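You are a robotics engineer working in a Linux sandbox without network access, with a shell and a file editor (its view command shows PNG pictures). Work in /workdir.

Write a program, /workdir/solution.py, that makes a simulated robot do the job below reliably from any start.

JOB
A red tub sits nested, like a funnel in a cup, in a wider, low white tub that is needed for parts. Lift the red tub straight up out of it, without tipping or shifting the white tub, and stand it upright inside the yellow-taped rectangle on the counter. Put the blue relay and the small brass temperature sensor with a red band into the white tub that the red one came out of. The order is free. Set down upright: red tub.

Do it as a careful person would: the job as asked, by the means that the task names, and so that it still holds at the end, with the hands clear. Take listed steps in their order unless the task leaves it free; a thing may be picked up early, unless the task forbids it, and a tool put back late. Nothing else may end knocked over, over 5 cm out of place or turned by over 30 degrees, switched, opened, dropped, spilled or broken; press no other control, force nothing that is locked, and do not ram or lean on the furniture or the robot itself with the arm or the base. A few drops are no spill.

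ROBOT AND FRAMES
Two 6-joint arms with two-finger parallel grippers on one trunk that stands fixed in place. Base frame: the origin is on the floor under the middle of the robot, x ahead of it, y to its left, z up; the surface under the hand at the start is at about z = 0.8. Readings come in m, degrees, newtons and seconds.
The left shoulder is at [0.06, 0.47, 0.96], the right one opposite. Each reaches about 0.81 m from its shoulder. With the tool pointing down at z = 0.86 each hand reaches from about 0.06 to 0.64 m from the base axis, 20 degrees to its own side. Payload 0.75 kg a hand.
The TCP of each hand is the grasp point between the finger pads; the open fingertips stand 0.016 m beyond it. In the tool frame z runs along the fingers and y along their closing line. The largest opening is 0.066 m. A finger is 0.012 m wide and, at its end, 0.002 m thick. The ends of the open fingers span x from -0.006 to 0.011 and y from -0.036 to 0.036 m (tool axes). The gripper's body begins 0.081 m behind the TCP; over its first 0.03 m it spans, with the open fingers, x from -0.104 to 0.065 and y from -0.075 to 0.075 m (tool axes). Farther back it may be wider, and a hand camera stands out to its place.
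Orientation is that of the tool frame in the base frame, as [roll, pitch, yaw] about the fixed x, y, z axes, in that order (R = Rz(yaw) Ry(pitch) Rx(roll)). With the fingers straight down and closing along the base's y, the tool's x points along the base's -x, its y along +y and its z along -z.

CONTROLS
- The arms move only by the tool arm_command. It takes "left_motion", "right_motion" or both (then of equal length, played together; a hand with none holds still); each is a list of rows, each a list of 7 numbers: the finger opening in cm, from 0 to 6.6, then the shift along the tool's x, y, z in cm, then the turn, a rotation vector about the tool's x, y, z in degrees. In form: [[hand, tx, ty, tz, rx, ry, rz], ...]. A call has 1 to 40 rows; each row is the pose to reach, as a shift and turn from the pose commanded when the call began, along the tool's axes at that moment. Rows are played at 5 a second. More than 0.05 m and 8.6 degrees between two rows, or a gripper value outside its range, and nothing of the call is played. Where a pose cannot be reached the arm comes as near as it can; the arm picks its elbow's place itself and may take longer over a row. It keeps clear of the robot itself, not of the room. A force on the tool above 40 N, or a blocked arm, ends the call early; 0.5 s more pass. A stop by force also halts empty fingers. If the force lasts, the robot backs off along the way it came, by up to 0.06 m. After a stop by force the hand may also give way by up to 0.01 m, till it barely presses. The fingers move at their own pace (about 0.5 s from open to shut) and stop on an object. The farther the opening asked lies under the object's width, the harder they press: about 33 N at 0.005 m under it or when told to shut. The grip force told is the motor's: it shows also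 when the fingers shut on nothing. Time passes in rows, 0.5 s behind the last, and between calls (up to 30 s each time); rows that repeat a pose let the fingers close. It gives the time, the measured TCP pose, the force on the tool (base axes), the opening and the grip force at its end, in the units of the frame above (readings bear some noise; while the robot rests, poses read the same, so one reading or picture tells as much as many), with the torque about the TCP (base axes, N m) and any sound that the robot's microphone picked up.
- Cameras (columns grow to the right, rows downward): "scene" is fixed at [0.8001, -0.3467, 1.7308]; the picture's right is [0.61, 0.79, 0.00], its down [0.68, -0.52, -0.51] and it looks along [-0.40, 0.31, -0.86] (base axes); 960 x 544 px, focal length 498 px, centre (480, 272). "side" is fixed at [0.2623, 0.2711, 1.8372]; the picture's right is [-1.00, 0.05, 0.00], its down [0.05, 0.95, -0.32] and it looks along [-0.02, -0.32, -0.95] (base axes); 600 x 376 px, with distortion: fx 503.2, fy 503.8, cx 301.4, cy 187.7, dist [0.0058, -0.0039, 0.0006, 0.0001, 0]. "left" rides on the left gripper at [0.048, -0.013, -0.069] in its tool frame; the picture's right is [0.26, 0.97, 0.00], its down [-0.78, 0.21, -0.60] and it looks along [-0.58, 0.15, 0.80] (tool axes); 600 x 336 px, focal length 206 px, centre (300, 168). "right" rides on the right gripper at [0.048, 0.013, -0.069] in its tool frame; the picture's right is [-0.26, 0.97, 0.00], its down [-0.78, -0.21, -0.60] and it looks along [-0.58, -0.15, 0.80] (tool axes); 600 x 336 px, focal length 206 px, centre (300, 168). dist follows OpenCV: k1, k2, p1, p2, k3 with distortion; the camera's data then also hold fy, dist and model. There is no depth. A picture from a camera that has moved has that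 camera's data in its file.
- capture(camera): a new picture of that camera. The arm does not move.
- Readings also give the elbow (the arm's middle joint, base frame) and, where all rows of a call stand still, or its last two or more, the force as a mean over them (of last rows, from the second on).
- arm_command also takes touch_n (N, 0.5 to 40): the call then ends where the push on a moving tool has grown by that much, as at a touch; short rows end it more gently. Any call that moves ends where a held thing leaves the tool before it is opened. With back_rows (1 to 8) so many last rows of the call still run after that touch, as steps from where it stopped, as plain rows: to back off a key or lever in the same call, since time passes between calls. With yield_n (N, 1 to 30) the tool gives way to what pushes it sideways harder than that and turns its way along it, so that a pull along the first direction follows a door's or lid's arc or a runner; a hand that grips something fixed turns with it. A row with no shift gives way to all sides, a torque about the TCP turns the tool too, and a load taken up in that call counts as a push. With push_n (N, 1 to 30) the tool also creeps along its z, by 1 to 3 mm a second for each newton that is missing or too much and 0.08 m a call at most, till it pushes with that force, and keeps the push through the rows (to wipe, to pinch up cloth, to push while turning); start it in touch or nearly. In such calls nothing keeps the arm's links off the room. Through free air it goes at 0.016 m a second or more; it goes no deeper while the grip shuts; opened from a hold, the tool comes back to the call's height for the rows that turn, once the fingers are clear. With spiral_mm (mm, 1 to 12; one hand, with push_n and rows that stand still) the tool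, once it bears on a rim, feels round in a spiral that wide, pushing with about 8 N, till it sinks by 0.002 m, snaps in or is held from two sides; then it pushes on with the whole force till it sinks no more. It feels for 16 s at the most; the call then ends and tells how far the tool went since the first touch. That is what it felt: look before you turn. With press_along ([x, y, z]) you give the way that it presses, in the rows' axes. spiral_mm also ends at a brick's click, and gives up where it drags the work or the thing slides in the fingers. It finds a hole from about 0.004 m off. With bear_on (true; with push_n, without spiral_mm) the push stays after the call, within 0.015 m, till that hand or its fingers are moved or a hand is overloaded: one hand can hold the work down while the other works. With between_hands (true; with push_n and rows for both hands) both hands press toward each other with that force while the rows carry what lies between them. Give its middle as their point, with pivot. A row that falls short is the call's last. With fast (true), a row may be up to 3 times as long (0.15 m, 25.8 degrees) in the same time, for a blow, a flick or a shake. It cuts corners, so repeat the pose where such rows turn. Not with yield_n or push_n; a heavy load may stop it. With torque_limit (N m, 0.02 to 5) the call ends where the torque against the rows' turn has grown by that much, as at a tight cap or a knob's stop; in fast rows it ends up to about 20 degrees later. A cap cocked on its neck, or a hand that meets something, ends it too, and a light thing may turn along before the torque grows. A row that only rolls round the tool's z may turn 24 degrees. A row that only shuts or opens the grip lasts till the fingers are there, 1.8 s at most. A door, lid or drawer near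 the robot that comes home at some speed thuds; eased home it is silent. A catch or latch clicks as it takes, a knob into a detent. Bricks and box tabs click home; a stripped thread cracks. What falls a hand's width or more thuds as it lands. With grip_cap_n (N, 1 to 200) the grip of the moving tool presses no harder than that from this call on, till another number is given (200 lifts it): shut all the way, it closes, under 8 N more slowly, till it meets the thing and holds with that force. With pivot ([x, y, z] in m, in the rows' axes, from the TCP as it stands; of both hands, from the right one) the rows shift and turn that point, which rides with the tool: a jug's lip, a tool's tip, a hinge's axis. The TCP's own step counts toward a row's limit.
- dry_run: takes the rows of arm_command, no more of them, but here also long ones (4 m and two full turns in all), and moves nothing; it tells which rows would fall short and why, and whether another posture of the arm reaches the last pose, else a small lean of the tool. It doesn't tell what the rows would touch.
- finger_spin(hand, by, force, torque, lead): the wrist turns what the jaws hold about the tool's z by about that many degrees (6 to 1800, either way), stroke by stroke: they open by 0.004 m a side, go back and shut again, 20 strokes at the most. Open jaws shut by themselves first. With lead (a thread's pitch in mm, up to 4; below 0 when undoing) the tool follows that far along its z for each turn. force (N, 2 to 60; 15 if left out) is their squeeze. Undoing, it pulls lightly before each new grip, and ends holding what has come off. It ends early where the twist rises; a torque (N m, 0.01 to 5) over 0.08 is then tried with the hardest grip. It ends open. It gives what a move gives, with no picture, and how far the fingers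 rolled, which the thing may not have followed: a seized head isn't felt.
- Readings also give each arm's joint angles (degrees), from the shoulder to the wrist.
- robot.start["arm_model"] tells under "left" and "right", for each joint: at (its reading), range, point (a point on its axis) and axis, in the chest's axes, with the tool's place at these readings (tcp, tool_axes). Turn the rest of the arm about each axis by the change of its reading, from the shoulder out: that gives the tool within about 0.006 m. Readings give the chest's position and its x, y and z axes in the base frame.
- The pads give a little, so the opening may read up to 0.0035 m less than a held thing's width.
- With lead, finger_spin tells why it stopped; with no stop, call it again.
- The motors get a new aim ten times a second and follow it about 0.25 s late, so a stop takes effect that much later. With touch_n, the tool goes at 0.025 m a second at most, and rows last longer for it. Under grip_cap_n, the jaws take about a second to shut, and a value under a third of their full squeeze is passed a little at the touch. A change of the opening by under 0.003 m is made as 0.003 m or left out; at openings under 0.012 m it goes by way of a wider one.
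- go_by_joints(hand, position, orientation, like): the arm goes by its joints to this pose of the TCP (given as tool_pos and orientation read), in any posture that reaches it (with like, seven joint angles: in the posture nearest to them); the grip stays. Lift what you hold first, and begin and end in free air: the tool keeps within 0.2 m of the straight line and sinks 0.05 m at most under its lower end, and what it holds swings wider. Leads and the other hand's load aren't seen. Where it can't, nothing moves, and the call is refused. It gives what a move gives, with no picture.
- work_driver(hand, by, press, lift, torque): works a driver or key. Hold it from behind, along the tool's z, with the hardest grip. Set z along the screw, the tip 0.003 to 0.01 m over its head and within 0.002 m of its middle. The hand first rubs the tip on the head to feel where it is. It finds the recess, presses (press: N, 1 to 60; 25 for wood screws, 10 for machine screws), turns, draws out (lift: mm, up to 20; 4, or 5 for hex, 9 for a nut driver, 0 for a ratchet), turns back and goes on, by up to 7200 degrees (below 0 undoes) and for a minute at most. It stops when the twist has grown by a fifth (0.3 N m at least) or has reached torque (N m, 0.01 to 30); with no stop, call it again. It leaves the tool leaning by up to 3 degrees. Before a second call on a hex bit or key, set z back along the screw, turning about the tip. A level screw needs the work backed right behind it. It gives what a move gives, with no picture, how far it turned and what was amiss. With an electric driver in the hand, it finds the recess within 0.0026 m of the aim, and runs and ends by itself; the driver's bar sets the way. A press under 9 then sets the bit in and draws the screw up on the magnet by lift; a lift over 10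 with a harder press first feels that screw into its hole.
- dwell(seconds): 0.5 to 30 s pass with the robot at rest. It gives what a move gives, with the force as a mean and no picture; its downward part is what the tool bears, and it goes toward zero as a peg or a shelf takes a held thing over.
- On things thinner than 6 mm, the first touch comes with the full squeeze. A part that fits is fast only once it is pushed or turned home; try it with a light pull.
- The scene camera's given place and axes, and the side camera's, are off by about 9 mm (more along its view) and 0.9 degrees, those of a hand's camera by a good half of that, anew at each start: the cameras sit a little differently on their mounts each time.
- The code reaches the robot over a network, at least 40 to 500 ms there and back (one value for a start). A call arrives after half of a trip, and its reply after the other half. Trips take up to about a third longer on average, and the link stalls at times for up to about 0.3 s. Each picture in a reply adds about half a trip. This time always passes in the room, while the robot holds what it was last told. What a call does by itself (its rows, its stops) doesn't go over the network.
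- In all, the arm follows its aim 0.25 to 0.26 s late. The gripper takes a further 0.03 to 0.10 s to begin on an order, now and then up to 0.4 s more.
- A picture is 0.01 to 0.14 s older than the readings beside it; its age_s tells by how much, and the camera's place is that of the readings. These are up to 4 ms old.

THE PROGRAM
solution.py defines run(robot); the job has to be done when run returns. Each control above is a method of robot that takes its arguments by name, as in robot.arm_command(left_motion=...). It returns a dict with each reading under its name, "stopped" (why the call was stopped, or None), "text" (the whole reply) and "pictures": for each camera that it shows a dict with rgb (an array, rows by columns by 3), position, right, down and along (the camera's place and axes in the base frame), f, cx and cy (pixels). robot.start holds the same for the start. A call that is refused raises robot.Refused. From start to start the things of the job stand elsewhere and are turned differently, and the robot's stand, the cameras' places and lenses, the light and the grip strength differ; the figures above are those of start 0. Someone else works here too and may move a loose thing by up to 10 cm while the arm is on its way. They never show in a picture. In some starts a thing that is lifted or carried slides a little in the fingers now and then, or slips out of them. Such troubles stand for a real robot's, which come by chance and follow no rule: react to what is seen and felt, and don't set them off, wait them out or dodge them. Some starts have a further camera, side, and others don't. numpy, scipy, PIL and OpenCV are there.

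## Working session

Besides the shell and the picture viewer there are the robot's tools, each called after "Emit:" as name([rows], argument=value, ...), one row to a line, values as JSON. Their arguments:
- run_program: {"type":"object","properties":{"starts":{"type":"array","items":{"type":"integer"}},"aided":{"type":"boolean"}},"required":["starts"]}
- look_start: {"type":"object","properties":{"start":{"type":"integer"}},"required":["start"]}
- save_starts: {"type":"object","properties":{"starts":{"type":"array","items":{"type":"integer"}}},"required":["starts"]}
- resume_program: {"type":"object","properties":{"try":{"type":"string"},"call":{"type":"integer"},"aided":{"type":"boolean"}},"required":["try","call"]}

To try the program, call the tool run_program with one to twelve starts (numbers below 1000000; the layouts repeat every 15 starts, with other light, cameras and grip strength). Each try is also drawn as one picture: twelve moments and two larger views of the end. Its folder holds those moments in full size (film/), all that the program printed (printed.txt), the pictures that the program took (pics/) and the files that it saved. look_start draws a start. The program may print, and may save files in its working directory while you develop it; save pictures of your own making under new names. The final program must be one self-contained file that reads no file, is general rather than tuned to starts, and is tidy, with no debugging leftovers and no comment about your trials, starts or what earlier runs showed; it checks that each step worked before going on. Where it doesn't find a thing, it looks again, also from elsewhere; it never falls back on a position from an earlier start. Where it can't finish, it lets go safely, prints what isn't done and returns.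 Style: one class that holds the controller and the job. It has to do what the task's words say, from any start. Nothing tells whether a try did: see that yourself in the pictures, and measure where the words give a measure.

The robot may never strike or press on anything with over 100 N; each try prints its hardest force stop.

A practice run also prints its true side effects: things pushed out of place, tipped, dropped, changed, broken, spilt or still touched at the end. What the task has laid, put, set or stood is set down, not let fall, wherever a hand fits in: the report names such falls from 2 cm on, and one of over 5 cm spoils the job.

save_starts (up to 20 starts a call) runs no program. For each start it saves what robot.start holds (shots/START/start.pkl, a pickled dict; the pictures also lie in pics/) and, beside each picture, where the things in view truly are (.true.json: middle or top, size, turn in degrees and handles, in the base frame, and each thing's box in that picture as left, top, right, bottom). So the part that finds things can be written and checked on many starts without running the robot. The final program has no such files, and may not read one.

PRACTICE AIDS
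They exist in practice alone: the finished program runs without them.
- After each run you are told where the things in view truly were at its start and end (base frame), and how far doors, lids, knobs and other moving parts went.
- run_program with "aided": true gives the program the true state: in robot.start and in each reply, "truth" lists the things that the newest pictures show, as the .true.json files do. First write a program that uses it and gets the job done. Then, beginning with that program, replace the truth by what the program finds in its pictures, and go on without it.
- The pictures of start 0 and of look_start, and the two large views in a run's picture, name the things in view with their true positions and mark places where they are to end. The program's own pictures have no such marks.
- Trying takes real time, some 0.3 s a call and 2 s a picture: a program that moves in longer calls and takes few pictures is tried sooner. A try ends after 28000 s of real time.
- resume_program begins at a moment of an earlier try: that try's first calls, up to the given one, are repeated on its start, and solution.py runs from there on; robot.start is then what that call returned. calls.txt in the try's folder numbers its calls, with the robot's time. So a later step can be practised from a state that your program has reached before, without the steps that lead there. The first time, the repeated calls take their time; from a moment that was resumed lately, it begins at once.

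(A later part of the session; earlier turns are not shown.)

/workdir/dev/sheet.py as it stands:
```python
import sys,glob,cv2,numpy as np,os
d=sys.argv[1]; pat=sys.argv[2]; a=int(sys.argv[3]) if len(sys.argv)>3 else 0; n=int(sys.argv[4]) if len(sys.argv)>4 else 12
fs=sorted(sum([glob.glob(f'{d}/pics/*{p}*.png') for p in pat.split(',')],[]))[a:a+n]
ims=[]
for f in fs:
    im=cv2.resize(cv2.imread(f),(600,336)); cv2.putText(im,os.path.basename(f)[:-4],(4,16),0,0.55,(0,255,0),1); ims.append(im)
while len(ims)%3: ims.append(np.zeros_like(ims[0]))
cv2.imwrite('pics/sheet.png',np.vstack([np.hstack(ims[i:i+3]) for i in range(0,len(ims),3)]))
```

Emit:
run_program(starts=[0,2,4,5,7,8], aided=true)

```text
start 0: the program ran to its end; ended at 107 s after 68 calls; force stops 0; side effects: none; picture: runs/003_start0/film.png
truly, at the start (base frame, m): tub of nuts middle [0.4, -0.1, 0.846], turned -90.0 degrees; packing area top [0.545, -0.26, 0.8], turned -90.0 degrees; relay middle [0.225, 0.055, 0.813], turned 82.0 degrees; plastic tub middle [0.4, -0.1, 0.833], turned -90.0 degrees; temperature sensor middle [0.428, 0.167, 0.809], turned 3.0 degrees; cable lug middle [0.522, 0.229, 0.815], turned 172.0 degrees; cable lug middle [0.518, 0.239, 0.807], turned 96.0 degrees; cable lug middle [0.51, 0.254, 0.811], turned -95.0 degrees; cable lug middle [0.511, 0.26, 0.808], turned -27.0 degrees; control module M 52 middle [0.535, 0.05, 0.813], turned -84.0 degrees; cable lug middle [0.529, 0.236, 0.807], turned 95.0 degrees; cable lug middle [0.539, 0.229, 0.811], turned 127.0 degrees; cable lug middle [0.516, 0.252, 0.804], turned -139.0 degrees; cable lug middle [0.525, 0.283, 0.812], turned 69.0 degrees; cable lug middle [0.546, 0.233, 0.804], turned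 -63.0 degrees; cable lug middle [0.536, 0.267, 0.807], turned -44.0 degrees
truly, at the end (base frame, m): tub of nuts middle [0.4, -0.1, 0.846], turned -90.0 degrees; packing area top [0.545, -0.26, 0.8], turned -90.0 degrees; relay middle [0.225, 0.055, 0.813], turned 82.0 degrees; plastic tub middle [0.4, -0.1, 0.833], turned -90.0 degrees; temperature sensor middle [0.428, 0.167, 0.809], turned 3.0 degrees; control module M 52 middle [0.535, 0.05, 0.813], turned -84.0 degrees; relay middle [0.595, -0.093, 0.813], turned -70.0 degrees; cable lug middle [0.522, 0.229, 0.815], turned 172.0 degrees; cable lug middle [0.518, 0.239, 0.807], turned 96.0 degrees; cable lug middle [0.529, 0.236, 0.807], turned 95.0 degrees; cable lug middle [0.539, 0.229, 0.811], turned 127.0 degrees; marker pen middle [0.65, 0.03, 0.809], turned -85.0 degrees; cable lug middle [0.51, 0.254, 0.811], turned -95.0 degrees; cable lug middle [0.511, 0.26, 0.808], turned -27.0 degrees; cable lug middle [0.546, 0.233, 0.804], turned -63.0 degrees; cable lug middle [0.516, 0.252, 0.804], turned -139.0 degrees
truly, parts that move: right catch turns from 0 (shut) to 110 (open) degrees: 0 at the start, 0 to 0 on the way, 0 at the end; right catch turns from 0 (shut) to 110 (open) degrees: 110 at the start, 110 to 110 on the way, 110 at the end; left catch turns from 0 (shut) to 110 (open) degrees: 0 at the start, 0 to 0 on the way, 0 at the end; mailer tab turns from 0 (shut) to 150 (open) degrees: 0 at the start, 0 to 0 on the way, 0 at the end; mailer tuck flap turns from -17 (shut) to 90 (open) degrees: 0.5 at the start, 0.5 to 0.5 on the way, 0.5 at the end; right catch turns from 0 (shut) to 110 (open) degrees: 0 at the start, 0 to 0 on the way, 0 at the end; mailer lid turns from 0 (shut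) to 125 (open) degrees: -0 at the start, -0 to -0 on the way, -0 at the end; mailer left dust flap turns from -11 (shut) to 85 (open) degrees: 0.6 at the start, 0.6 to 0.6 on the way, 0.6 at the end
M [0.22, -0.43, 0.03] gap 0.066 0.0 None
step t 67.5 cmd [ 0.36  -0.25   0.885] err [ -3.5  -1.6 -10.1] rot [-0.6  1.5  0.2] F [0.0, 1.1, -10.6] M [0.19, -0.4, 0.03] gap 0.066 0.2 None
step t 68.7 cmd [ 0.36   -0.25    0.8925] err [ -3.3  -1.2 -10.4] rot [-0.6  1.5  0.2] F [0.7, -0.1, -9.3] M [0.22, -0.41, 0.03] gap 0.066 0.1 None
step t 69.9 cmd [ 0.36 -0.25  0.9 ] err [-2.9 -0.9 -9.8] rot [-0.6  1.5  0.2] F [0.1, 0.6, -9.7] M [0.2, -0.37, 0.02] gap 0.066 0.1 None
step t 71.1 cmd [ 0.36   -0.25    0.8925] err [-0.4  0.8 -2.4] rot [-0.1  0.8  0.2] F [8.1, 7.0, 1.0] M [-0.3, 0.31, 0.04] gap 0.066 0.1 None
step t 72.3 cmd [ 0.36  -0.25   0.885] err [1.  2.  2.6] rot [0.4 0.  0.2] F [3.1, 3.5, 5.4] M [-0.31, 0.33, 0.03] gap 0.066 0.1 None
step t 73.5 cmd [ 0.36   -0.25    0.8775] err [0.7 1.9 5.8] rot [ 0.6 -0.3  0.2] F [1.8, 1.2, 7.4] M [-0.29, 0.33, 0.07] gap 0.066 0.1 None
step t 74.7 cmd [ 0.36 -0.25  0.87] err [1.3 2.  6.3] rot [ 0.6 -0.4  0.2] F [2.5, 0.7, 6.3] M [-0.35, 0.31, 0.04] gap 0.066 0.1 None
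 t 77.7 cmd [ 0.36 -0.25  1.02] err [ -1.2   1.1 -10.3] rot [-0.6  1.4  0.3] F [0.5, 1.2, -8.8] M [0.24, -0.35, 0.02] gap 0.066 0.0 None
 t 82.3 cmd [ 0.3 -0.5  1.1] err [ 1.5 -0.8 -7.3] rot [ 0.9  1.  -0.2] F [0.8, 1.9, -7.8] M [-0.09, -0.45, -0.04] gap 0.066 0.1 None
 t 87.7 cmd [0.5  0.1  1.15] err [-1.3  4.9  2.2] rot [-0.1  0.5  0.4] F [-10.7, 10.2, -4.4] M [0.31, 0.33, 0.17] gap 0.066 0.1 None
 t 89.3 cmd [0.5  0.1  1.15] err [-1.2  4.8  2.2] rot [-0.1  0.5  0.4] F [-10.9, 11.0, -4.4] M [0.3, 0.32, 0.14] gap 0.066 0.0 None
 t 91.3 cmd [0.5  0.1  1.15] err [-1.8  3.7  3.1] rot [-0.1  0.3 -0. ] F [-8.4, 7.3, -3.6] M [0.26, 0.17, 0.06] gap 0.045 0.0 None
 t 93.2 cmd [0.5  0.1  1.15] err [-1.   4.3  3.9] rot [-0.2  0.1  0.2] F [-5.9, 7.3, -0.7] M [0.21, 0.39, 0.12] gap 0.025 0.1 None
 t 96.0 cmd [0.38 0.   1.06] err [27.6 24.2 23.5] rot [ -9.8 -10.9   3.2] F [-7.8, 10.0, -3.4] M [-0.14, -0.22, 0.08] gap 0.066 0.2 None
 t 98.4 cmd [0.38 0.   0.98] err [38.8  7.9 11.1] rot [-8.4 -9.6  3.3] F [2.7, -3.9, -0.9] M [0.16, 0.15, 0.04] gap 0.066 0.1 None
 t 100.5 cmd [ 0.42 -0.05  1.02] err [35.3 16.7 15.5] rot [-7.8 -9.2  2.6] F [16.9, -21.6, 4.4] M [0.19, 0.31, -0.03] gap 0.066 0.1 None
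 t 103.3 cmd [0.45 0.06 1.  ] err [31.2 14.4 26.6] rot [-10.  -10.4   3.2] F [-18.0, 15.6, -8.4] M [-0.37, -0.19, 0.0] gap 0.066 0.1 None
 t 106.8 cmd [ 0.3  -0.02  1.  ] err [41.3  6.3 -4.3] rot [ -8.1 -10.    2.8] F [14.1, -23.2, 5.1] M [0.06, 0.15, -0.02] gap 0.066 0.1 None

start 2: the program ran to its end; ended at 116 s after 68 calls; force stops 0; side effects: none; picture: runs/003_start2/film.png
truly, at the start (base frame, m): tub of nuts middle [0.45, -0.1, 0.846], turned -90.0 degrees; packing area top [0.595, -0.26, 0.8], turned -90.0 degrees; relay middle [0.429, 0.139, 0.813], turned 99.0 degrees; plastic tub middle [0.45, -0.1, 0.833], turned -90.0 degrees; temperature sensor middle [0.306, 0.024, 0.809], turned 107.0 degrees; control module M 52 middle [0.585, 0.05, 0.813], turned -84.0 degrees; cable lug middle [0.572, 0.229, 0.815], turned 172.0 degrees; cable lug middle [0.568, 0.239, 0.807], turned 96.0 degrees; cable lug middle [0.56, 0.254, 0.811], turned -95.0 degrees; cable lug middle [0.561, 0.26, 0.808], turned -27.0 degrees; cable lug middle [0.579, 0.236, 0.807], turned 95.0 degrees; cable lug middle [0.566, 0.252, 0.804], turned -139.0 degrees; cable lug middle [0.589, 0.229, 0.811], turned 127.0 degrees; cable lug middle [0.575, 0.283, 0.812], turned 69.0 degrees; cable lug middle [0.596, 0.233, 0.804], turned -63.0 degrees; cable lug middle [0.586, 0.267, 0.807], turned -44.0 degrees
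truly, at the end (base frame, m): tub of nuts middle [0.45, -0.1, 0.846], turned -90.0 degrees; packing area top [0.595, -0.26, 0.8], turned -90.0 degrees; relay middle [0.429, 0.139, 0.813], turned 99.0 degrees; plastic tub middle [0.45, -0.1, 0.833], turned -90.0 degrees; temperature sensor middle [0.306, 0.024, 0.809], turned 107.0 degrees; control module M 52 middle [0.585, 0.05, 0.813], turned -84.0 degrees; relay middle [0.645, -0.093, 0.813], turned -70.0 degrees; cable lug middle [0.572, 0.229, 0.815], turned 172.0 degrees; cable lug middle [0.568, 0.239, 0.807], turned 96.0 degrees; cable lug middle [0.579, 0.236, 0.807], turned 95.0 degrees; cable lug middle [0.589, 0.229, 0.811], turned 127.0 degrees; cable lug middle [0.56, 0.254, 0.811], turned -95.0 degrees; cable lug middle [0.561, 0.26, 0.808], turned -27.0 degrees; cable lug middle [0.566, 0.252, 0.804], turned -139.0 degrees; cable lug middle [0.596, 0.233, 0.804], turned -63.0 degrees; marker pen middle [0.7, 0.03, 0.809], turned -85.0 degrees
truly, parts that move: right catch turns from 0 (shut) to 110 (open) degrees: 110 at the start, 110 to 110 on the way, 110 at the end; right catch turns from 0 (shut) to 110 (open) degrees: 0 at the start, 0 to 0 on the way, 0 at the end; left catch turns from 0 (shut) to 110 (open) degrees: 0 at the start, 0 to 0 on the way, 0 at the end; mailer tab turns from 0 (shut) to 150 (open) degrees: 0 at the start, 0 to 0 on the way, 0 at the end; mailer tuck flap turns from -17 (shut) to 90 (open) degrees: 0.5 at the start, 0.5 to 0.5 on the way, 0.5 at the end; mailer lid turns from 0 (shut) to 125 (open) degrees: -0 at the start, -0 to -0 on the way, -0 at the end; mailer left dust flap turns from -11 (shut) to 85 (open) degrees: 0.6 at the start, 0.6 to 0.6 on the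 way, 0.6 at the end
.8 cmd [ 0.41  -0.25   0.885] err [-10.3  -4.5 -17.6] rot [-0.7  1.7  0. ] F [-1.4, 0.3, -9.5] M [0.26, -0.24, -0.06] gap 0.0659 0.1 None
step t 74.2 cmd [ 0.41   -0.25    0.8925] err [-10.5  -4.8 -17.1] rot [-0.7  1.7  0. ] F [0.1, 0.3, -9.8] M [0.24, -0.24, -0.06] gap 0.0659 0.1 None
step t 75.5 cmd [ 0.41 -0.25  0.9 ] err [-10.7  -4.7 -17.2] rot [-0.7  1.7  0. ] F [-0.2, 0.7, -10.5] M [0.23, -0.25, -0.06] gap 0.0659 0.2 None
step t 76.8 cmd [ 0.41   -0.25    0.8925] err [-8.3 -3.2 -9.8] rot [-0.2  1.  -0. ] F [4.3, 4.1, -1.2] M [-0.12, 0.35, -0.12] gap 0.0659 0.0 None
step t 78.1 cmd [ 0.41  -0.25   0.885] err [-5.6 -1.9 -3.2] rot [ 0.4  0.2 -0. ] F [3.3, 3.5, 3.1] M [-0.09, 0.31, -0.08] gap 0.0659 0.1 None
step t 79.5 cmd [ 0.41   -0.25    0.8775] err [-3.9 -1.   1.9] rot [ 0.8 -0.5  0. ] F [1.1, 1.8, 5.1] M [-0.07, 0.35, -0.08] gap 0.0659 0.1 None
step t 80.8 cmd [ 0.41 -0.25  0.87] err [-4.1 -1.1  2.7] rot [ 0.8 -0.5  0. ] F [2.2, 2.0, 6.5] M [-0.11, 0.32, -0.06] gap 0.0659 0.1 None
 t 83.9 cmd [ 0.41 -0.25  1.02] err [ -6.6  -3.3 -16.7] rot [-0.6  1.7  0.1] F [-0.2, 1.5, -9.0] M [0.25, -0.22, -0.06] gap 0.0659 0.0 None
 t 88.8 cmd [ 0.3 -0.5  1.1] err [-3.5 -4.8 -9.1] rot [1.  0.7 0.2] F [7.3, 0.3, -0.2] M [-0.16, -0.33, -0.06] gap 0.0659 0.1 None
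 t 94.3 cmd [0.5  0.1  1.15] err [-1.6  4.5  2.5] rot [-0.   0.2  0.3] F [-9.1, 11.3, -3.8] M [0.14, 0.35, 0.09] gap 0.0659 0.0 None
 t 96.1 cmd [0.5  0.1  1.15] err [-1.6  4.5  2.5] rot [-0.1  0.1  0.3] F [-9.9, 10.3, -4.2] M [0.15, 0.32, 0.12] gap 0.0659 0.1 None
 t 98.3 cmd [0.5  0.1  1.15] err [-2.1  3.1  2.3] rot [-0.1  0.2 -0.1] F [-10.8, 9.8, -7.1] M [0.09, -0.04, 0.03] gap 0.045 0.1 None
 t 100.8 cmd [0.5  0.1  1.15] err [-1.3  3.3  3.6] rot [-0.3 -0.2  0.1] F [-10.6, 10.6, -6.1] M [-0.1, -0.2, -0.04] gap 0.0248 0.0 None
 t 103.9 cmd [0.38 0.   1.06] err [26.2 24.3 24.2] rot [ -9.8 -10.8   3.4] F [-9.0, 12.5, -4.9] M [-0.06, -0.17, 0.08] gap 0.0659 0.0 None
 t 106.5 cmd [0.38 0.   0.98] err [40.4  5.4  9.8] rot [-8.7 -9.8  2.9] F [17.5, -25.0, 8.0] M [0.26, 0.23, 0.05] gap 0.0659 0.1 None
 t 108.9 cmd [ 0.42 -0.05  1.02] err [35.2 15.3 15.2] rot [-8.2 -9.2  2.5] F [15.7, -21.2, 6.1] M [0.09, 0.19, -0.04] gap 0.0659 0.0 None
 t 112.0 cmd [0.45 0.06 1.  ] err [32.4 14.1 26.9] rot [-10.1 -10.7   2.9] F [-12.2, 10.8, -4.4] M [-0.21, -0.07, 0.02] gap 0.0659 0.0 None
 t 115.8 cmd [ 0.3  -0.02  1.  ] err [40.2  7.7 -5.4] rot [-7.8 -9.7  2.9] F [-0.5, 3.9, -7.9] M [-0.32, -0.01, -0.08] gap 0.0659 0.0 None

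start 4: the program ran to its end; ended at 125 s after 68 calls; force stops 0; side effects: none; picture: runs/003_start4/film.png
truly, at the start (base frame, m): tub of nuts middle [0.4, -0.1, 0.846], turned -90.0 degrees; packing area top [0.545, -0.26, 0.8], turned -90.0 degrees; relay middle [0.364, 0.0, 0.813], turned 31.0 degrees; plastic tub middle [0.4, -0.1, 0.833], turned -90.0 degrees; temperature sensor middle [0.462, 0.014, 0.809], turned -25.0 degrees; relay middle [0.595, -0.093, 0.813], turned -70.0 degrees; control module M 52 middle [0.535, 0.05, 0.813], turned -84.0 degrees; goods-in pad middle [0.545, -0.47, 0.804], turned 180.0 degrees; weighing tub middle [0.69, -0.2, 0.843], turned -90.0 degrees; cable lug middle [0.522, 0.229, 0.815], turned 172.0 degrees; cable lug middle [0.518, 0.239, 0.807], turned 96.0 degrees; mailer tuck flap middle [0.675, -0.449, 0.838], turned to 0.5 degrees (shut -17.0, open 90.0); mailer tab middle [0.672, -0.47, 0.85], turned to 0.0 degrees (shut 0.0, open 150.0); cable lug middle [0.529, 0.236, 0.807], turned 95.0 degrees; cable lug middle [0.51, 0.254, 0.811], turned -95.0 degrees; cable lug middle [0.512, 0.26, 0.808], turned -27.0 degrees
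truly, at the end (base frame, m): tub of nuts middle [0.4, -0.1, 0.846], turned -90.0 degrees; packing area top [0.545, -0.26, 0.8], turned -90.0 degrees; relay middle [0.364, 0.0, 0.813], turned 31.0 degrees; plastic tub middle [0.4, -0.1, 0.833], turned -90.0 degrees; temperature sensor middle [0.462, 0.014, 0.809], turned -25.0 degrees; control module M 52 middle [0.535, 0.05, 0.813], turned -84.0 degrees; relay middle [0.595, -0.093, 0.813], turned -70.0 degrees; cable lug middle [0.522, 0.229, 0.815], turned 172.0 degrees; cable lug middle [0.518, 0.239, 0.807], turned 96.0 degrees; cable lug middle [0.529, 0.236, 0.807], turned 95.0 degrees; cable lug middle [0.539, 0.229, 0.811], turned 127.0 degrees; marker pen middle [0.65, 0.03, 0.809], turned -85.0 degrees; cable lug middle [0.51, 0.254, 0.811], turned -95.0 degrees; goods-in pad middle [0.545, -0.47, 0.804], turned 180.0 degrees; cable lug middle [0.512, 0.26, 0.808], turned -27.0 degrees; cable lug middle [0.516, 0.252, 0.804], turned -139.0 degrees
truly, parts that move: mailer tuck flap turns from -17 (shut) to 90 (open) degrees: 0.5 at the start, 0.5 to 0.5 on the way, 0.5 at the end; mailer tab turns from 0 (shut) to 150 (open) degrees: 0 at the start, 0 to 0 on the way, 0 at the end; mailer lid turns from 0 (shut) to 125 (open) degrees: -0 at the start, -0 to -0 on the way, -0 at the end; mailer left dust flap turns from -11 (shut) to 85 (open) degrees: 0.6 at the start, 0.6 to 0.6 on the way, 0.6 at the end; parcel scale tare button slides from 0 (shut) to 2 (open) mm: -0 at the start, -0 to -0 on the way, -0 at the end; tester power switch turns from 0 (shut) to 44 (open) degrees: 0 at the start, 0 to 0 on the way, 0 at the end; test button slides from 0 (shut) to 3 (open) mm: -0 at the start, -0 to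 -0 on the way, -0 at the end; stapler arm turns from 0 (shut) to 9 (open) degrees: -0 at the start, -0 to -0 on the way, -0 at the end
0.0659 0.0 None
step t 78.8 cmd [ 0.36  -0.25   0.885] err [ -3.7  -1.9 -10.1] rot [-0.8  1.   0.1] F [2.3, 2.4, -9.7] M [0.31, -0.32, -0.09] gap 0.0659 0.1 None
step t 80.2 cmd [ 0.36   -0.25    0.8925] err [-3.6 -1.6 -9.6] rot [-0.9  1.2  0.1] F [-1.1, -0.8, -10.6] M [0.33, -0.28, -0.06] gap 0.0659 0.1 None
step t 81.7 cmd [ 0.36 -0.25  0.9 ] err [ -3.8  -1.8 -10.7] rot [-0.9  1.2  0.1] F [-2.0, -0.4, -11.2] M [0.3, -0.3, -0.11] gap 0.0659 0.0 None
step t 83.1 cmd [ 0.36   -0.25    0.8925] err [-1.4 -0.1 -3.4] rot [-0.5  0.6  0.1] F [1.5, 2.5, -1.2] M [-0.17, 0.41, -0.05] gap 0.0659 0.0 None
step t 84.5 cmd [ 0.36  -0.25   0.885] err [1.4 2.  3.5] rot [ 0.2 -0.4  0.1] F [4.7, 4.6, 3.8] M [-0.17, 0.4, -0.07] gap 0.0659 0.2 None
step t 86.0 cmd [ 0.36   -0.25    0.8775] err [1.7 2.2 7.1] rot [ 0.5 -0.8  0.1] F [2.7, 2.9, 5.9] M [-0.2, 0.36, -0.06] gap 0.0659 0.2 None
step t 87.5 cmd [ 0.36 -0.25  0.87] err [1.6 2.  7.1] rot [ 0.5 -0.8  0.1] F [1.6, 2.7, 8.1] M [-0.22, 0.37, -0.05] gap 0.0659 0.1 None
 t 90.8 cmd [ 0.36 -0.25  1.02] err [ -0.7   1.4 -10.5] rot [-0.9  1.2  0.1] F [0.3, 1.1, -9.8] M [0.28, -0.28, -0.06] gap 0.0659 0.2 None
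 t 95.6 cmd [ 0.3 -0.5  1.1] err [ 0.5 -1.8 -8.3] rot [0.9 1.  0.1] F [1.1, 0.2, -9.4] M [-0.15, -0.33, -0.06] gap 0.0659 0.0 None
 t 101.3 cmd [0.5  0.1  1.15] err [-2.3  4.1 -0.9] rot [-0.2  0.8  0.1] F [-11.2, 9.6, -5.7] M [0.32, 0.22, 0.16] gap 0.0659 0.0 None
 t 103.1 cmd [0.5  0.1  1.15] err [-2.2  4.1 -0.9] rot [-0.2  0.8  0.1] F [-11.0, 9.9, -5.6] M [0.29, 0.24, 0.12] gap 0.0659 0.0 None
 t 105.7 cmd [0.5  0.1  1.15] err [-1.9  4.8 -0.4] rot [0.  0.6 0.3] F [-9.6, 11.5, -5.4] M [0.11, 0.17, 0.06] gap 0.0449 0.1 None
 t 108.1 cmd [0.5  0.1  1.15] err [-2.2  2.8  1.2] rot [-0.6  0.3 -0.2] F [-7.5, 5.2, -1.6] M [0.32, 0.22, 0.1] gap 0.025 0.2 None
 t 111.4 cmd [0.38 0.   1.06] err [25.9 23.4 24.4] rot [-10.1 -10.4   3.3] F [-6.3, 9.0, -2.8] M [-0.13, -0.18, 0.1] gap 0.0659 0.1 None
 t 114.4 cmd [0.38 0.   0.98] err [37.6  7.5  9.8] rot [-8.5 -9.3  2.8] F [17.0, -23.4, 6.6] M [0.33, 0.22, 0.06] gap 0.0659 0.1 None
 t 117.1 cmd [ 0.42 -0.05  1.02] err [32.  17.9 16.6] rot [-7.7 -8.8  2.6] F [9.9, -12.8, 2.1] M [0.28, 0.33, -0.03] gap 0.0659 0.0 None
 t 120.5 cmd [0.45 0.06 1.  ] err [30.9 15.1 26.9] rot [-9.9 -9.8  2.9] F [-20.3, 18.3, -10.3] M [-0.33, -0.19, 0.02] gap 0.0659 0.1 None
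 t 124.6 cmd [ 0.3  -0.02  1.  ] err [39.4  7.1 -2.8] rot [-8.4 -9.4  2.6] F [11.2, -18.8, 3.9] M [0.14, 0.08, -0.03] gap 0.0659 0.2 None

start 5: the program ran to its end; ended at 107 s after 68 calls; force stops 0; side effects: none; picture: runs/003_start5/film.png
truly, at the start (base frame, m): tub of nuts middle [0.4, -0.1, 0.846], turned -90.0 degrees; packing area top [0.545, -0.26, 0.8], turned -90.0 degrees; relay middle [0.317, -0.074, 0.813], turned 144.0 degrees; plastic tub middle [0.4, -0.1, 0.833], turned -90.0 degrees; temperature sensor middle [0.397, 0.166, 0.809], turned 99.0 degrees; control module M 52 middle [0.535, 0.05, 0.813], turned -84.0 degrees; cable lug middle [0.522, 0.229, 0.815], turned 172.0 degrees; cable lug middle [0.518, 0.239, 0.807], turned 96.0 degrees; cable lug middle [0.51, 0.254, 0.811], turned -95.0 degrees; cable lug middle [0.511, 0.26, 0.808], turned -27.0 degrees; cable lug middle [0.529, 0.236, 0.807], turned 95.0 degrees; cable lug middle [0.539, 0.229, 0.811], turned 127.0 degrees; cable lug middle [0.516, 0.252, 0.804], turned -139.0 degrees; cable lug middle [0.525, 0.283, 0.812], turned 69.0 degrees; cable lug middle [0.536, 0.267, 0.807], turned -44.0 degrees; cable lug middle [0.565, 0.243, 0.81], turned 58.0 degrees
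truly, at the end (base frame, m): tub of nuts middle [0.4, -0.1, 0.846], turned -90.0 degrees; packing area top [0.545, -0.26, 0.8], turned -90.0 degrees; relay middle [0.317, -0.074, 0.813], turned 144.0 degrees; plastic tub middle [0.4, -0.1, 0.833], turned -90.0 degrees; temperature sensor middle [0.397, 0.166, 0.809], turned 99.0 degrees; control module M 52 middle [0.535, 0.05, 0.813], turned -84.0 degrees; relay middle [0.595, -0.093, 0.813], turned -70.0 degrees; cable lug middle [0.522, 0.229, 0.815], turned 172.0 degrees; cable lug middle [0.518, 0.239, 0.807], turned 96.0 degrees; cable lug middle [0.529, 0.236, 0.807], turned 95.0 degrees; marker pen middle [0.65, 0.03, 0.809], turned -85.0 degrees; cable lug middle [0.539, 0.229, 0.811], turned 127.0 degrees; cable lug middle [0.51, 0.254, 0.811], turned -95.0 degrees; cable lug middle [0.511, 0.26, 0.808], turned -27.0 degrees; goods-in pad middle [0.545, -0.47, 0.804], turned 180.0 degrees; cable lug middle [0.516, 0.252, 0.804], turned -139.0 degrees
truly, parts that move: right catch turns from 0 (shut) to 110 (open) degrees: 0 at the start, 0 to 0 on the way, 0 at the end; left catch turns from 0 (shut) to 110 (open) degrees: 0 at the start, 0 to 0 on the way, 0 at the end; mailer tab turns from 0 (shut) to 150 (open) degrees: 0 at the start, 0 to 0 on the way, 0 at the end; mailer tuck flap turns from -17 (shut) to 90 (open) degrees: 0.5 at the start, 0.5 to 0.5 on the way, 0.5 at the end; mailer lid turns from 0 (shut) to 125 (open) degrees: -0 at the start, -0 to -0 on the way, -0 at the end; mailer left dust flap turns from -11 (shut) to 85 (open) degrees: 0.6 at the start, 0.6 to 0.6 on the way, 0.6 at the end; tester power switch turns from 0 (shut) to 44 (open) degrees: 0 at the start, 0 to 0 on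 the way, 0 at the end; parcel scale tare button slides from 0 (shut) to 2 (open) mm: -0 at the start, -0 to -0 on the way, -0 at the end
066 0.0 None
step t 67.2 cmd [ 0.36  -0.25   0.885] err [ -4.1  -0.8 -11.4] rot [-1.   1.4  0.2] F [-1.1, 0.2, -10.3] M [0.28, -0.35, -0.01] gap 0.066 0.1 None
step t 68.4 cmd [ 0.36   -0.25    0.8925] err [ -3.5  -0.5 -11.2] rot [-1.   1.4  0.2] F [-1.5, -0.3, -11.1] M [0.24, -0.34, -0.01] gap 0.066 0.0 None
step t 69.7 cmd [ 0.36 -0.25  0.9 ] err [ -4.   -1.  -12.5] rot [-1.   1.4  0.2] F [-1.1, -0.7, -10.2] M [0.27, -0.34, -0.05] gap 0.066 0.2 None
step t 70.9 cmd [ 0.36   -0.25    0.8925] err [-1.4  0.6 -5. ] rot [-0.5  0.7  0.2] F [7.0, 4.8, -1.4] M [-0.22, 0.34, -0.04] gap 0.066 0.0 None
step t 72.1 cmd [ 0.36  -0.25   0.885] err [-0.   1.8  1.2] rot [-0.   0.1  0.2] F [7.5, 5.5, 3.7] M [-0.24, 0.36, -0.02] gap 0.066 0.0 None
step t 73.3 cmd [ 0.36   -0.25    0.8775] err [1.4 2.7 6.1] rot [ 0.5 -0.6  0.2] F [1.5, 1.8, 6.1] M [-0.24, 0.36, -0.01] gap 0.066 0.0 None
step t 74.5 cmd [ 0.36 -0.25  0.87] err [2.2 3.2 7.3] rot [ 0.5 -0.7  0.2] F [2.0, 3.3, 7.5] M [-0.27, 0.34, -0.04] gap 0.066 0.1 None
 t 77.5 cmd [ 0.36 -0.25  1.02] err [ -1.1   1.8 -11.3] rot [-1.   1.4  0.3] F [0.1, 0.9, -9.9] M [0.32, -0.31, -0.03] gap 0.066 0.1 None
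 t 82.2 cmd [ 0.3 -0.5  1.1] err [ 0.9 -0.3 -8.1] rot [ 0.8  1.  -0. ] F [2.8, 2.1, -8.2] M [-0.16, -0.36, -0.03] gap 0.066 0.0 None
 t 87.6 cmd [0.5  0.1  1.15] err [-1.5  4.3 -0.1] rot [0.1 0.7 0.4] F [-11.9, 12.0, -7.2] M [0.17, 0.38, 0.1] gap 0.066 0.2 None
 t 89.2 cmd [0.5  0.1  1.15] err [-1.5  4.3  0. ] rot [0.1 0.7 0.4] F [-11.7, 11.5, -6.0] M [0.17, 0.34, 0.12] gap 0.066 0.0 None
 t 91.2 cmd [0.5  0.1  1.15] err [-2.5  2.7  0.1] rot [-0.1  0.8 -0.2] F [-13.7, 10.7, -5.7] M [0.35, 0.29, 0.15] gap 0.045 0.0 None
 t 93.2 cmd [0.5  0.1  1.15] err [-1.5  2.5  2.2] rot [-0.2  0.  -0.1] F [-4.8, 4.2, -1.3] M [0.13, -0.01, 0.03] gap 0.025 0.1 None
 t 96.2 cmd [0.38 0.   1.06] err [29.  22.8 22.2] rot [-10.  -11.4   3.4] F [3.3, -3.2, 3.9] M [0.3, 0.16, 0.07] gap 0.0658 0.0 None
 t 98.5 cmd [0.38 0.   0.98] err [42.8  8.   9.3] rot [ -9.  -10.1   3.1] F [19.8, -26.7, 8.2] M [0.35, 0.28, 0.04] gap 0.0658 0.1 None
 t 100.7 cmd [ 0.42 -0.05  1.02] err [37.5 18.5 18.9] rot [-8.4 -9.8  2.9] F [18.7, -23.8, 6.4] M [0.35, 0.3, -0.02] gap 0.0658 0.0 None
 t 103.5 cmd [0.45 0.06 1.  ] err [33.4 16.  26.9] rot [-10.4 -10.9   2.9] F [-17.4, 16.1, -8.1] M [-0.33, -0.21, 0.01] gap 0.0658 0.0 None
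 t 107.1 cmd [ 0.3  -0.02  1.  ] err [42.5  7.6 -3.5] rot [ -8.6 -10.5   3.2] F [4.2, -6.2, -3.2] M [-0.02, 0.06, -0.03] gap 0.0658 0.1 None

start 7: the program ran to its end; ended at 107 s after 68 calls; force stops 0; side effects: none; picture: runs/003_start7/film.png
truly, at the start (base frame, m): tub of nuts middle [0.4, -0.1, 0.846], turned -90.0 degrees; packing area top [0.545, -0.26, 0.8], turned -90.0 degrees; relay middle [0.388, 0.053, 0.813], turned -129.0 degrees; plastic tub middle [0.4, -0.1, 0.833], turned -90.0 degrees; temperature sensor middle [0.398, 0.123, 0.809], turned 62.0 degrees; control module M 52 middle [0.535, 0.05, 0.813], turned -84.0 degrees; cable lug middle [0.522, 0.229, 0.815], turned 172.0 degrees; cable lug middle [0.518, 0.239, 0.807], turned 96.0 degrees; cable lug middle [0.51, 0.254, 0.811], turned -95.0 degrees; cable lug middle [0.511, 0.26, 0.808], turned -27.0 degrees; cable lug middle [0.529, 0.236, 0.807], turned 95.0 degrees; cable lug middle [0.539, 0.229, 0.811], turned 127.0 degrees; cable lug middle [0.516, 0.252, 0.804], turned -139.0 degrees; cable lug middle [0.525, 0.283, 0.812], turned 69.0 degrees; cable lug middle [0.536, 0.267, 0.807], turned -44.0 degrees; cable lug middle [0.565, 0.243, 0.81], turned 58.0 degrees
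truly, at the end (base frame, m): tub of nuts middle [0.4, -0.1, 0.846], turned -90.0 degrees; packing area top [0.545, -0.26, 0.8], turned -90.0 degrees; relay middle [0.388, 0.053, 0.813], turned -129.0 degrees; plastic tub middle [0.4, -0.1, 0.833], turned -90.0 degrees; temperature sensor middle [0.398, 0.123, 0.809], turned 62.0 degrees; control module M 52 middle [0.535, 0.05, 0.813], turned -84.0 degrees; relay middle [0.595, -0.093, 0.813], turned -70.0 degrees; cable lug middle [0.522, 0.229, 0.815], turned 172.0 degrees; cable lug middle [0.518, 0.239, 0.807], turned 96.0 degrees; cable lug middle [0.529, 0.236, 0.807], turned 95.0 degrees; cable lug middle [0.539, 0.229, 0.811], turned 127.0 degrees; marker pen middle [0.65, 0.03, 0.809], turned -85.0 degrees; cable lug middle [0.51, 0.254, 0.811], turned -95.0 degrees; cable lug middle [0.511, 0.26, 0.808], turned -27.0 degrees; goods-in pad middle [0.545, -0.47, 0.804], turned 180.0 degrees; cable lug middle [0.516, 0.252, 0.804], turned -139.0 degrees
truly, parts that move: right catch turns from 0 (shut) to 110 (open) degrees: 0 at the start, 0 to 0 on the way, 0 at the end; right catch turns from 0 (shut) to 110 (open) degrees: 110 at the start, 110 to 110 on the way, 110 at the end; left catch turns from 0 (shut) to 110 (open) degrees: 0 at the start, 0 to 0 on the way, 0 at the end; mailer tab turns from 0 (shut) to 150 (open) degrees: 0 at the start, 0 to 0 on the way, 0 at the end; mailer tuck flap turns from -17 (shut) to 90 (open) degrees: 0.5 at the start, 0.5 to 0.5 on the way, 0.5 at the end; right catch turns from 0 (shut) to 110 (open) degrees: 0 at the start, 0 to 0 on the way, 0 at the end; mailer lid turns from 0 (shut) to 125 (open) degrees: -0 at the start, -0 to -0 on the way, -0 at the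 end; tester power switch turns from 0 (shut) to 44 (open) degrees: 0 at the start, 0 to 0 on the way, 0 at the end
26, -0.08] gap 0.066 0.0 None
step t 67.7 cmd [ 0.36  -0.25   0.885] err [-4.3 -0.7 -9.8] rot [-0.7  1.4  0. ] F [-1.7, -1.7, -9.9] M [0.21, -0.23, -0.1] gap 0.066 0.0 None
step t 68.9 cmd [ 0.36   -0.25    0.8925] err [ -3.8  -0.3 -10.4] rot [-0.7  1.3  0.1] F [-1.9, -1.6, -8.9] M [0.26, -0.27, -0.06] gap 0.066 0.0 None
step t 70.1 cmd [ 0.36 -0.25  0.9 ] err [ -4.7  -0.5 -10.1] rot [-0.7  1.3  0.1] F [-2.4, -1.0, -10.9] M [0.32, -0.2, -0.05] gap 0.066 0.0 None
step t 71.3 cmd [ 0.36   -0.25    0.8925] err [-2.   1.  -2.7] rot [-0.1  0.6  0.1] F [3.2, 3.9, -0.9] M [-0.12, 0.33, -0.1] gap 0.066 0.1 None
step t 72.5 cmd [ 0.36  -0.25   0.885] err [1.3 3.3 4.6] rot [ 0.6 -0.4  0.1] F [5.0, 3.5, 5.9] M [-0.15, 0.32, -0.02] gap 0.066 0.1 None
step t 73.7 cmd [ 0.36   -0.25    0.8775] err [1.4 3.6 6.2] rot [ 0.8 -0.6  0. ] F [3.4, 2.1, 6.8] M [-0.17, 0.37, -0.05] gap 0.066 0.1 None
step t 74.9 cmd [ 0.36 -0.25  0.87] err [1.6 3.5 6.3] rot [ 0.8 -0.6  0. ] F [3.9, 1.7, 7.3] M [-0.12, 0.33, -0.07] gap 0.066 0.1 None
 t 77.9 cmd [ 0.36 -0.25  1.02] err [ -1.6   0.8 -10.9] rot [-0.7  1.3  0.1] F [-2.4, -0.3, -9.9] M [0.29, -0.2, -0.03] gap 0.066 0.1 None
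 t 82.5 cmd [ 0.3 -0.5  1.1] err [ 0.4  0.3 -7.4] rot [ 1.   1.2 -0.1] F [-0.4, 0.4, -9.8] M [-0.01, -0.4, -0.03] gap 0.066 0.0 None
 t 87.9 cmd [0.5  0.1  1.15] err [-1.3  5.  -0.6] rot [-0.1  0.6  0.4] F [-10.5, 11.9, -4.9] M [0.19, 0.35, 0.12] gap 0.066 0.0 None
 t 89.5 cmd [0.5  0.1  1.15] err [-1.3  5.  -0.6] rot [-0.1  0.6  0.4] F [-11.3, 13.1, -6.0] M [0.21, 0.34, 0.08] gap 0.066 0.1 None
 t 91.4 cmd [0.5  0.1  1.15] err [-2.   3.8 -0.6] rot [-0.3  0.6  0.1] F [-11.1, 9.1, -5.6] M [0.33, 0.24, 0.12] gap 0.0451 0.1 None
 t 93.3 cmd [0.5  0.1  1.15] err [-2.   3.8 -0.5] rot [-0.3  0.6  0.1] F [-11.8, 9.1, -5.3] M [0.26, 0.22, 0.1] gap 0.0251 0.0 None
 t 96.1 cmd [0.38 0.   1.06] err [26.1 24.5 22.4] rot [ -9.7 -10.4   3.1] F [-8.9, 12.4, -6.5] M [-0.09, -0.2, 0.07] gap 0.066 0.1 None
 t 98.4 cmd [0.38 0.   0.98] err [38.4  8.1 10.6] rot [-8.4 -9.3  3. ] F [11.4, -16.4, 5.0] M [0.36, 0.09, 0.06] gap 0.066 0.0 None
 t 100.5 cmd [ 0.42 -0.05  1.02] err [35.1 17.7 15.1] rot [-7.9 -9.1  2.8] F [21.5, -27.9, 8.1] M [0.27, 0.3, -0.05] gap 0.066 0.0 None
 t 103.2 cmd [0.45 0.06 1.  ] err [30.7 15.7 25.1] rot [-9.9 -9.9  2.9] F [-6.0, 5.2, 0.2] M [0.06, 0.22, 0.01] gap 0.066 0.2 None
 t 106.8 cmd [ 0.3  -0.02  1.  ] err [38.5  7.9 -4.6] rot [-8.  -9.3  2.5] F [2.5, -2.0, -5.4] M [-0.3, -0.07, -0.05] gap 0.066 0.1 None

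start 8: the program ran to its end; ended at 112 s after 68 calls; force stops 0; side effects: none; picture: runs/003_start8/film.png
truly, at the start (base frame, m): tub of nuts middle [0.45, -0.1, 0.846], turned -90.0 degrees; packing area top [0.595, -0.26, 0.8], turned -90.0 degrees; relay middle [0.301, 0.008, 0.813], turned -69.0 degrees; plastic tub middle [0.45, -0.1, 0.833], turned -90.0 degrees; temperature sensor middle [0.481, 0.116, 0.809], turned -164.0 degrees; relay middle [0.645, -0.093, 0.813], turned -70.0 degrees; control module M 52 middle [0.585, 0.05, 0.813], turned -84.0 degrees; cable lug middle [0.572, 0.229, 0.815], turned 172.0 degrees; cable lug middle [0.568, 0.239, 0.807], turned 96.0 degrees; cable lug middle [0.56, 0.254, 0.811], turned -95.0 degrees; cable lug middle [0.561, 0.26, 0.808], turned -27.0 degrees; cable lug middle [0.579, 0.236, 0.807], turned 95.0 degrees
truly, at the end (base frame, m): tub of nuts middle [0.45, -0.1, 0.846], turned -90.0 degrees; packing area top [0.595, -0.26, 0.8], turned -90.0 degrees; relay middle [0.301, 0.008, 0.813], turned -69.0 degrees; plastic tub middle [0.45, -0.1, 0.833], turned -90.0 degrees; temperature sensor middle [0.481, 0.116, 0.809], turned -164.0 degrees; control module M 52 middle [0.585, 0.05, 0.813], turned -84.0 degrees; relay middle [0.645, -0.093, 0.813], turned -70.0 degrees; cable lug middle [0.572, 0.229, 0.815], turned 172.0 degrees; cable lug middle [0.568, 0.239, 0.807], turned 96.0 degrees; cable lug middle [0.579, 0.236, 0.807], turned 95.0 degrees; cable lug middle [0.589, 0.229, 0.811], turned 127.0 degrees; cable lug middle [0.56, 0.254, 0.811], turned -95.0 degrees; cable lug middle [0.561, 0.26, 0.808], turned -27.0 degrees; cable lug middle [0.566, 0.252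, 0.804], turned -139.0 degrees; cable lug middle [0.606, 0.229, 0.807], turned 174.0 degrees; marker pen middle [0.7, 0.03, 0.809], turned -85.0 degrees
truly, parts that move: right catch turns from 0 (shut) to 110 (open) degrees: 110 at the start, 110 to 110 on the way, 110 at the end; right catch turns from 0 (shut) to 110 (open) degrees: 0 at the start, 0 to 0 on the way, 0 at the end; left catch turns from 0 (shut) to 110 (open) degrees: 0 at the start, 0 to 0 on the way, 0 at the end; mailer tab turns from 0 (shut) to 150 (open) degrees: 0 at the start, 0 to 0 on the way, 0 at the end; mailer tuck flap turns from -17 (shut) to 90 (open) degrees: 0.5 at the start, 0.5 to 0.5 on the way, 0.5 at the end; mailer lid turns from 0 (shut) to 125 (open) degrees: -0 at the start, -0 to -0 on the way, -0 at the end
p t 70.3 cmd [ 0.41  -0.25   0.885] err [-11.5  -5.  -16.5] rot [-0.5  1.6  0. ] F [-0.4, -0.3, -9.2] M [0.28, -0.25, -0.06] gap 0.0656 0.0 None
step t 71.6 cmd [ 0.41   -0.25    0.8925] err [-11.1  -4.7 -16.9] rot [-0.6  1.7  0. ] F [-2.7, -0.6, -10.7] M [0.26, -0.23, -0.08] gap 0.0656 0.0 None
step t 72.8 cmd [ 0.41 -0.25  0.9 ] err [-11.4  -5.5 -16.8] rot [-0.6  1.7  0. ] F [-1.9, -0.7, -10.1] M [0.26, -0.26, -0.07] gap 0.0656 0.0 None
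step t 74.1 cmd [ 0.41   -0.25    0.8925] err [-9.1 -4.1 -9.6] rot [-0.2  1.1 -0. ] F [2.7, 2.6, -2.2] M [-0.09, 0.33, -0.08] gap 0.0656 0.0 None
step t 75.3 cmd [ 0.41  -0.25   0.885] err [-6.  -2.1 -2.7] rot [0.4 0.1 0. ] F [7.3, 5.3, 3.5] M [-0.13, 0.34, -0.04] gap 0.0656 0.0 None
step t 76.6 cmd [ 0.41   -0.25    0.8775] err [-5.  -1.6  2.4] rot [ 0.7 -0.4  0. ] F [4.7, 2.0, 6.6] M [-0.1, 0.32, -0.08] gap 0.0656 0.1 None
step t 77.8 cmd [ 0.41 -0.25  0.87] err [-5.1 -1.7  2.8] rot [ 0.9 -0.6  0. ] F [4.6, 2.7, 6.6] M [-0.12, 0.34, -0.02] gap 0.0656 0.1 None
 t 80.9 cmd [ 0.41 -0.25  1.02] err [ -8.   -4.4 -17.3] rot [-0.6  1.7  0. ] F [-0.9, 0.0, -9.3] M [0.27, -0.28, -0.02] gap 0.0656 0.0 None
 t 85.8 cmd [ 0.3 -0.5  1.1] err [-4.1 -5.5 -8.2] rot [1.  0.7 0.1] F [10.5, -0.3, 2.3] M [-0.14, -0.31, -0.02] gap 0.0656 0.0 None
 t 91.2 cmd [0.5  0.1  1.15] err [-2.2  5.1  0.5] rot [-0.2  0.6  0.4] F [-10.0, 10.6, -3.5] M [0.23, 0.4, 0.15] gap 0.066 0.1 None
 t 92.9 cmd [0.5  0.1  1.15] err [-2.2  5.1  0.5] rot [-0.2  0.6  0.4] F [-10.0, 9.9, -4.2] M [0.24, 0.41, 0.16] gap 0.066 0.1 None
 t 94.9 cmd [0.5  0.1  1.15] err [-1.7  4.1  2.6] rot [-0.7  0.1  0.3] F [-5.3, 5.3, 1.3] M [0.24, 0.39, 0.14] gap 0.0449 0.0 None
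 t 97.2 cmd [0.5  0.1  1.15] err [-2.5  3.6  2.2] rot [-0.4  0.2 -0. ] F [-12.4, 10.9, -6.2] M [-0.23, -0.33, -0.08] gap 0.0252 0.0 None
 t 100.1 cmd [0.38 0.   1.06] err [26.4 24.  24.6] rot [-10.2 -10.8   3.3] F [-11.1, 14.8, -7.6] M [-0.2, -0.25, 0.06] gap 0.066 0.1 None
 t 102.6 cmd [0.38 0.   0.98] err [38.6  8.4  4.5] rot [-7.9 -9.2  3. ] F [19.8, -27.3, 7.7] M [0.35, 0.37, 0.06] gap 0.066 0.0 None
 t 104.9 cmd [ 0.42 -0.05  1.02] err [34.5 16.5 12.8] rot [-7.6 -8.8  2.8] F [21.5, -28.9, 8.7] M [0.32, 0.36, -0.02] gap 0.066 0.1 None
 t 107.7 cmd [0.45 0.06 1.  ] err [30.9 15.7 26.2] rot [ -9.7 -10.    3. ] F [-23.0, 21.0, -11.8] M [-0.38, -0.25, 0.03] gap 0.066 0.0 None
 t 111.4 cmd [ 0.3  -0.02  1.  ] err [38.7  6.6 -6.6] rot [-7.6 -9.5  2.7] F [13.5, -22.6, 3.4] M [0.22, 0.21, -0.03] gap 0.066 0.0 None
```

```bash
cd /workdir; cat > dev/k1.py <<'E'
import sys; sys.path.insert(0,'dev')
from geo import *
for run in ['runs/003_start0','runs/003_start2']:
    L=pickle.load(open(run+'/log.pkl','rb'))
    for j,e in enumerate(L):
        if 'time' in e:
            t=e['text'].split('chest axes')[1].split('\n')[1:]
            if t: print(j,e['stopped'],t,e['left_joint angles'],e['right_joint angles'])
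m=L[0]['arm_model']
for h in m:
    a=m[h]; P=np.array(a['point']); A=np.array(a['axis'])
    T=np.eye(4); pts=[];ax=[]
    for i in range(7):
        pts.append(T[:3,:3]@P[i]+T[:3,3]); ax.append(T[:3,:3]@A[i])
        R=Rot.from_rotvec(A[i]*np.radians(-a['at'][i])).as_matrix(); S=np.eye(4); S[:3,:3]=R; S[:3,3]=P[i]-R@P[i]; T=T@S
    print(h); print(np.c_[pts,ax]); print(T[:3,:3]@a['tcp']+T[:3,3]); print(T[:3,:3]@np.array(a['tool_axes']).T)
E
python3 dev/k1.py; python3 dev/sheet.py runs/003_start4 right,left 2 18
```

```text
left
[[ 0.06    0.47   -0.0481  0.      0.     -1.    ]
 [ 0.06    0.47    0.     -0.0001  1.      0.    ]
 [ 0.06    0.47    0.      0.      0.      0.    ]
 [ 0.1196  0.47    0.3    -0.0001  1.      0.    ]
 [ 0.1196  0.47    0.5    -0.0001  0.     -1.    ]
 [ 0.1196  0.47    0.6    -0.0001  0.9999  0.    ]
 [ 0.1196  0.47    0.7048 -0.0002  0.0001 -1.    ]]
[0.1195 0.47   0.7997]
[[ 1.      0.0007 -0.0006]
 [-0.0007  1.     -0.0001]
 [ 0.0006  0.0001  1.    ]]
right
[[ 0.06   -0.47   -0.048   0.      0.      1.    ]
 [ 0.06   -0.47    0.     -0.      0.9999  0.    ]
 [ 0.06   -0.47    0.      0.      0.      0.    ]
 [ 0.1196 -0.47    0.3    -0.      0.9999 -0.    ]
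 [ 0.1196 -0.47    0.5     0.0001 -0.      1.    ]
 [ 0.1197 -0.47    0.6001 -0.0001  1.      0.    ]
 [ 0.1197 -0.47    0.7048  0.     -0.      1.    ]]
[ 0.1196 -0.47    0.7998]
[[ 1.     -0.0009 -0.0008]
 [ 0.0008  1.     -0.    ]
 [ 0.0008  0.      1.    ]]
```

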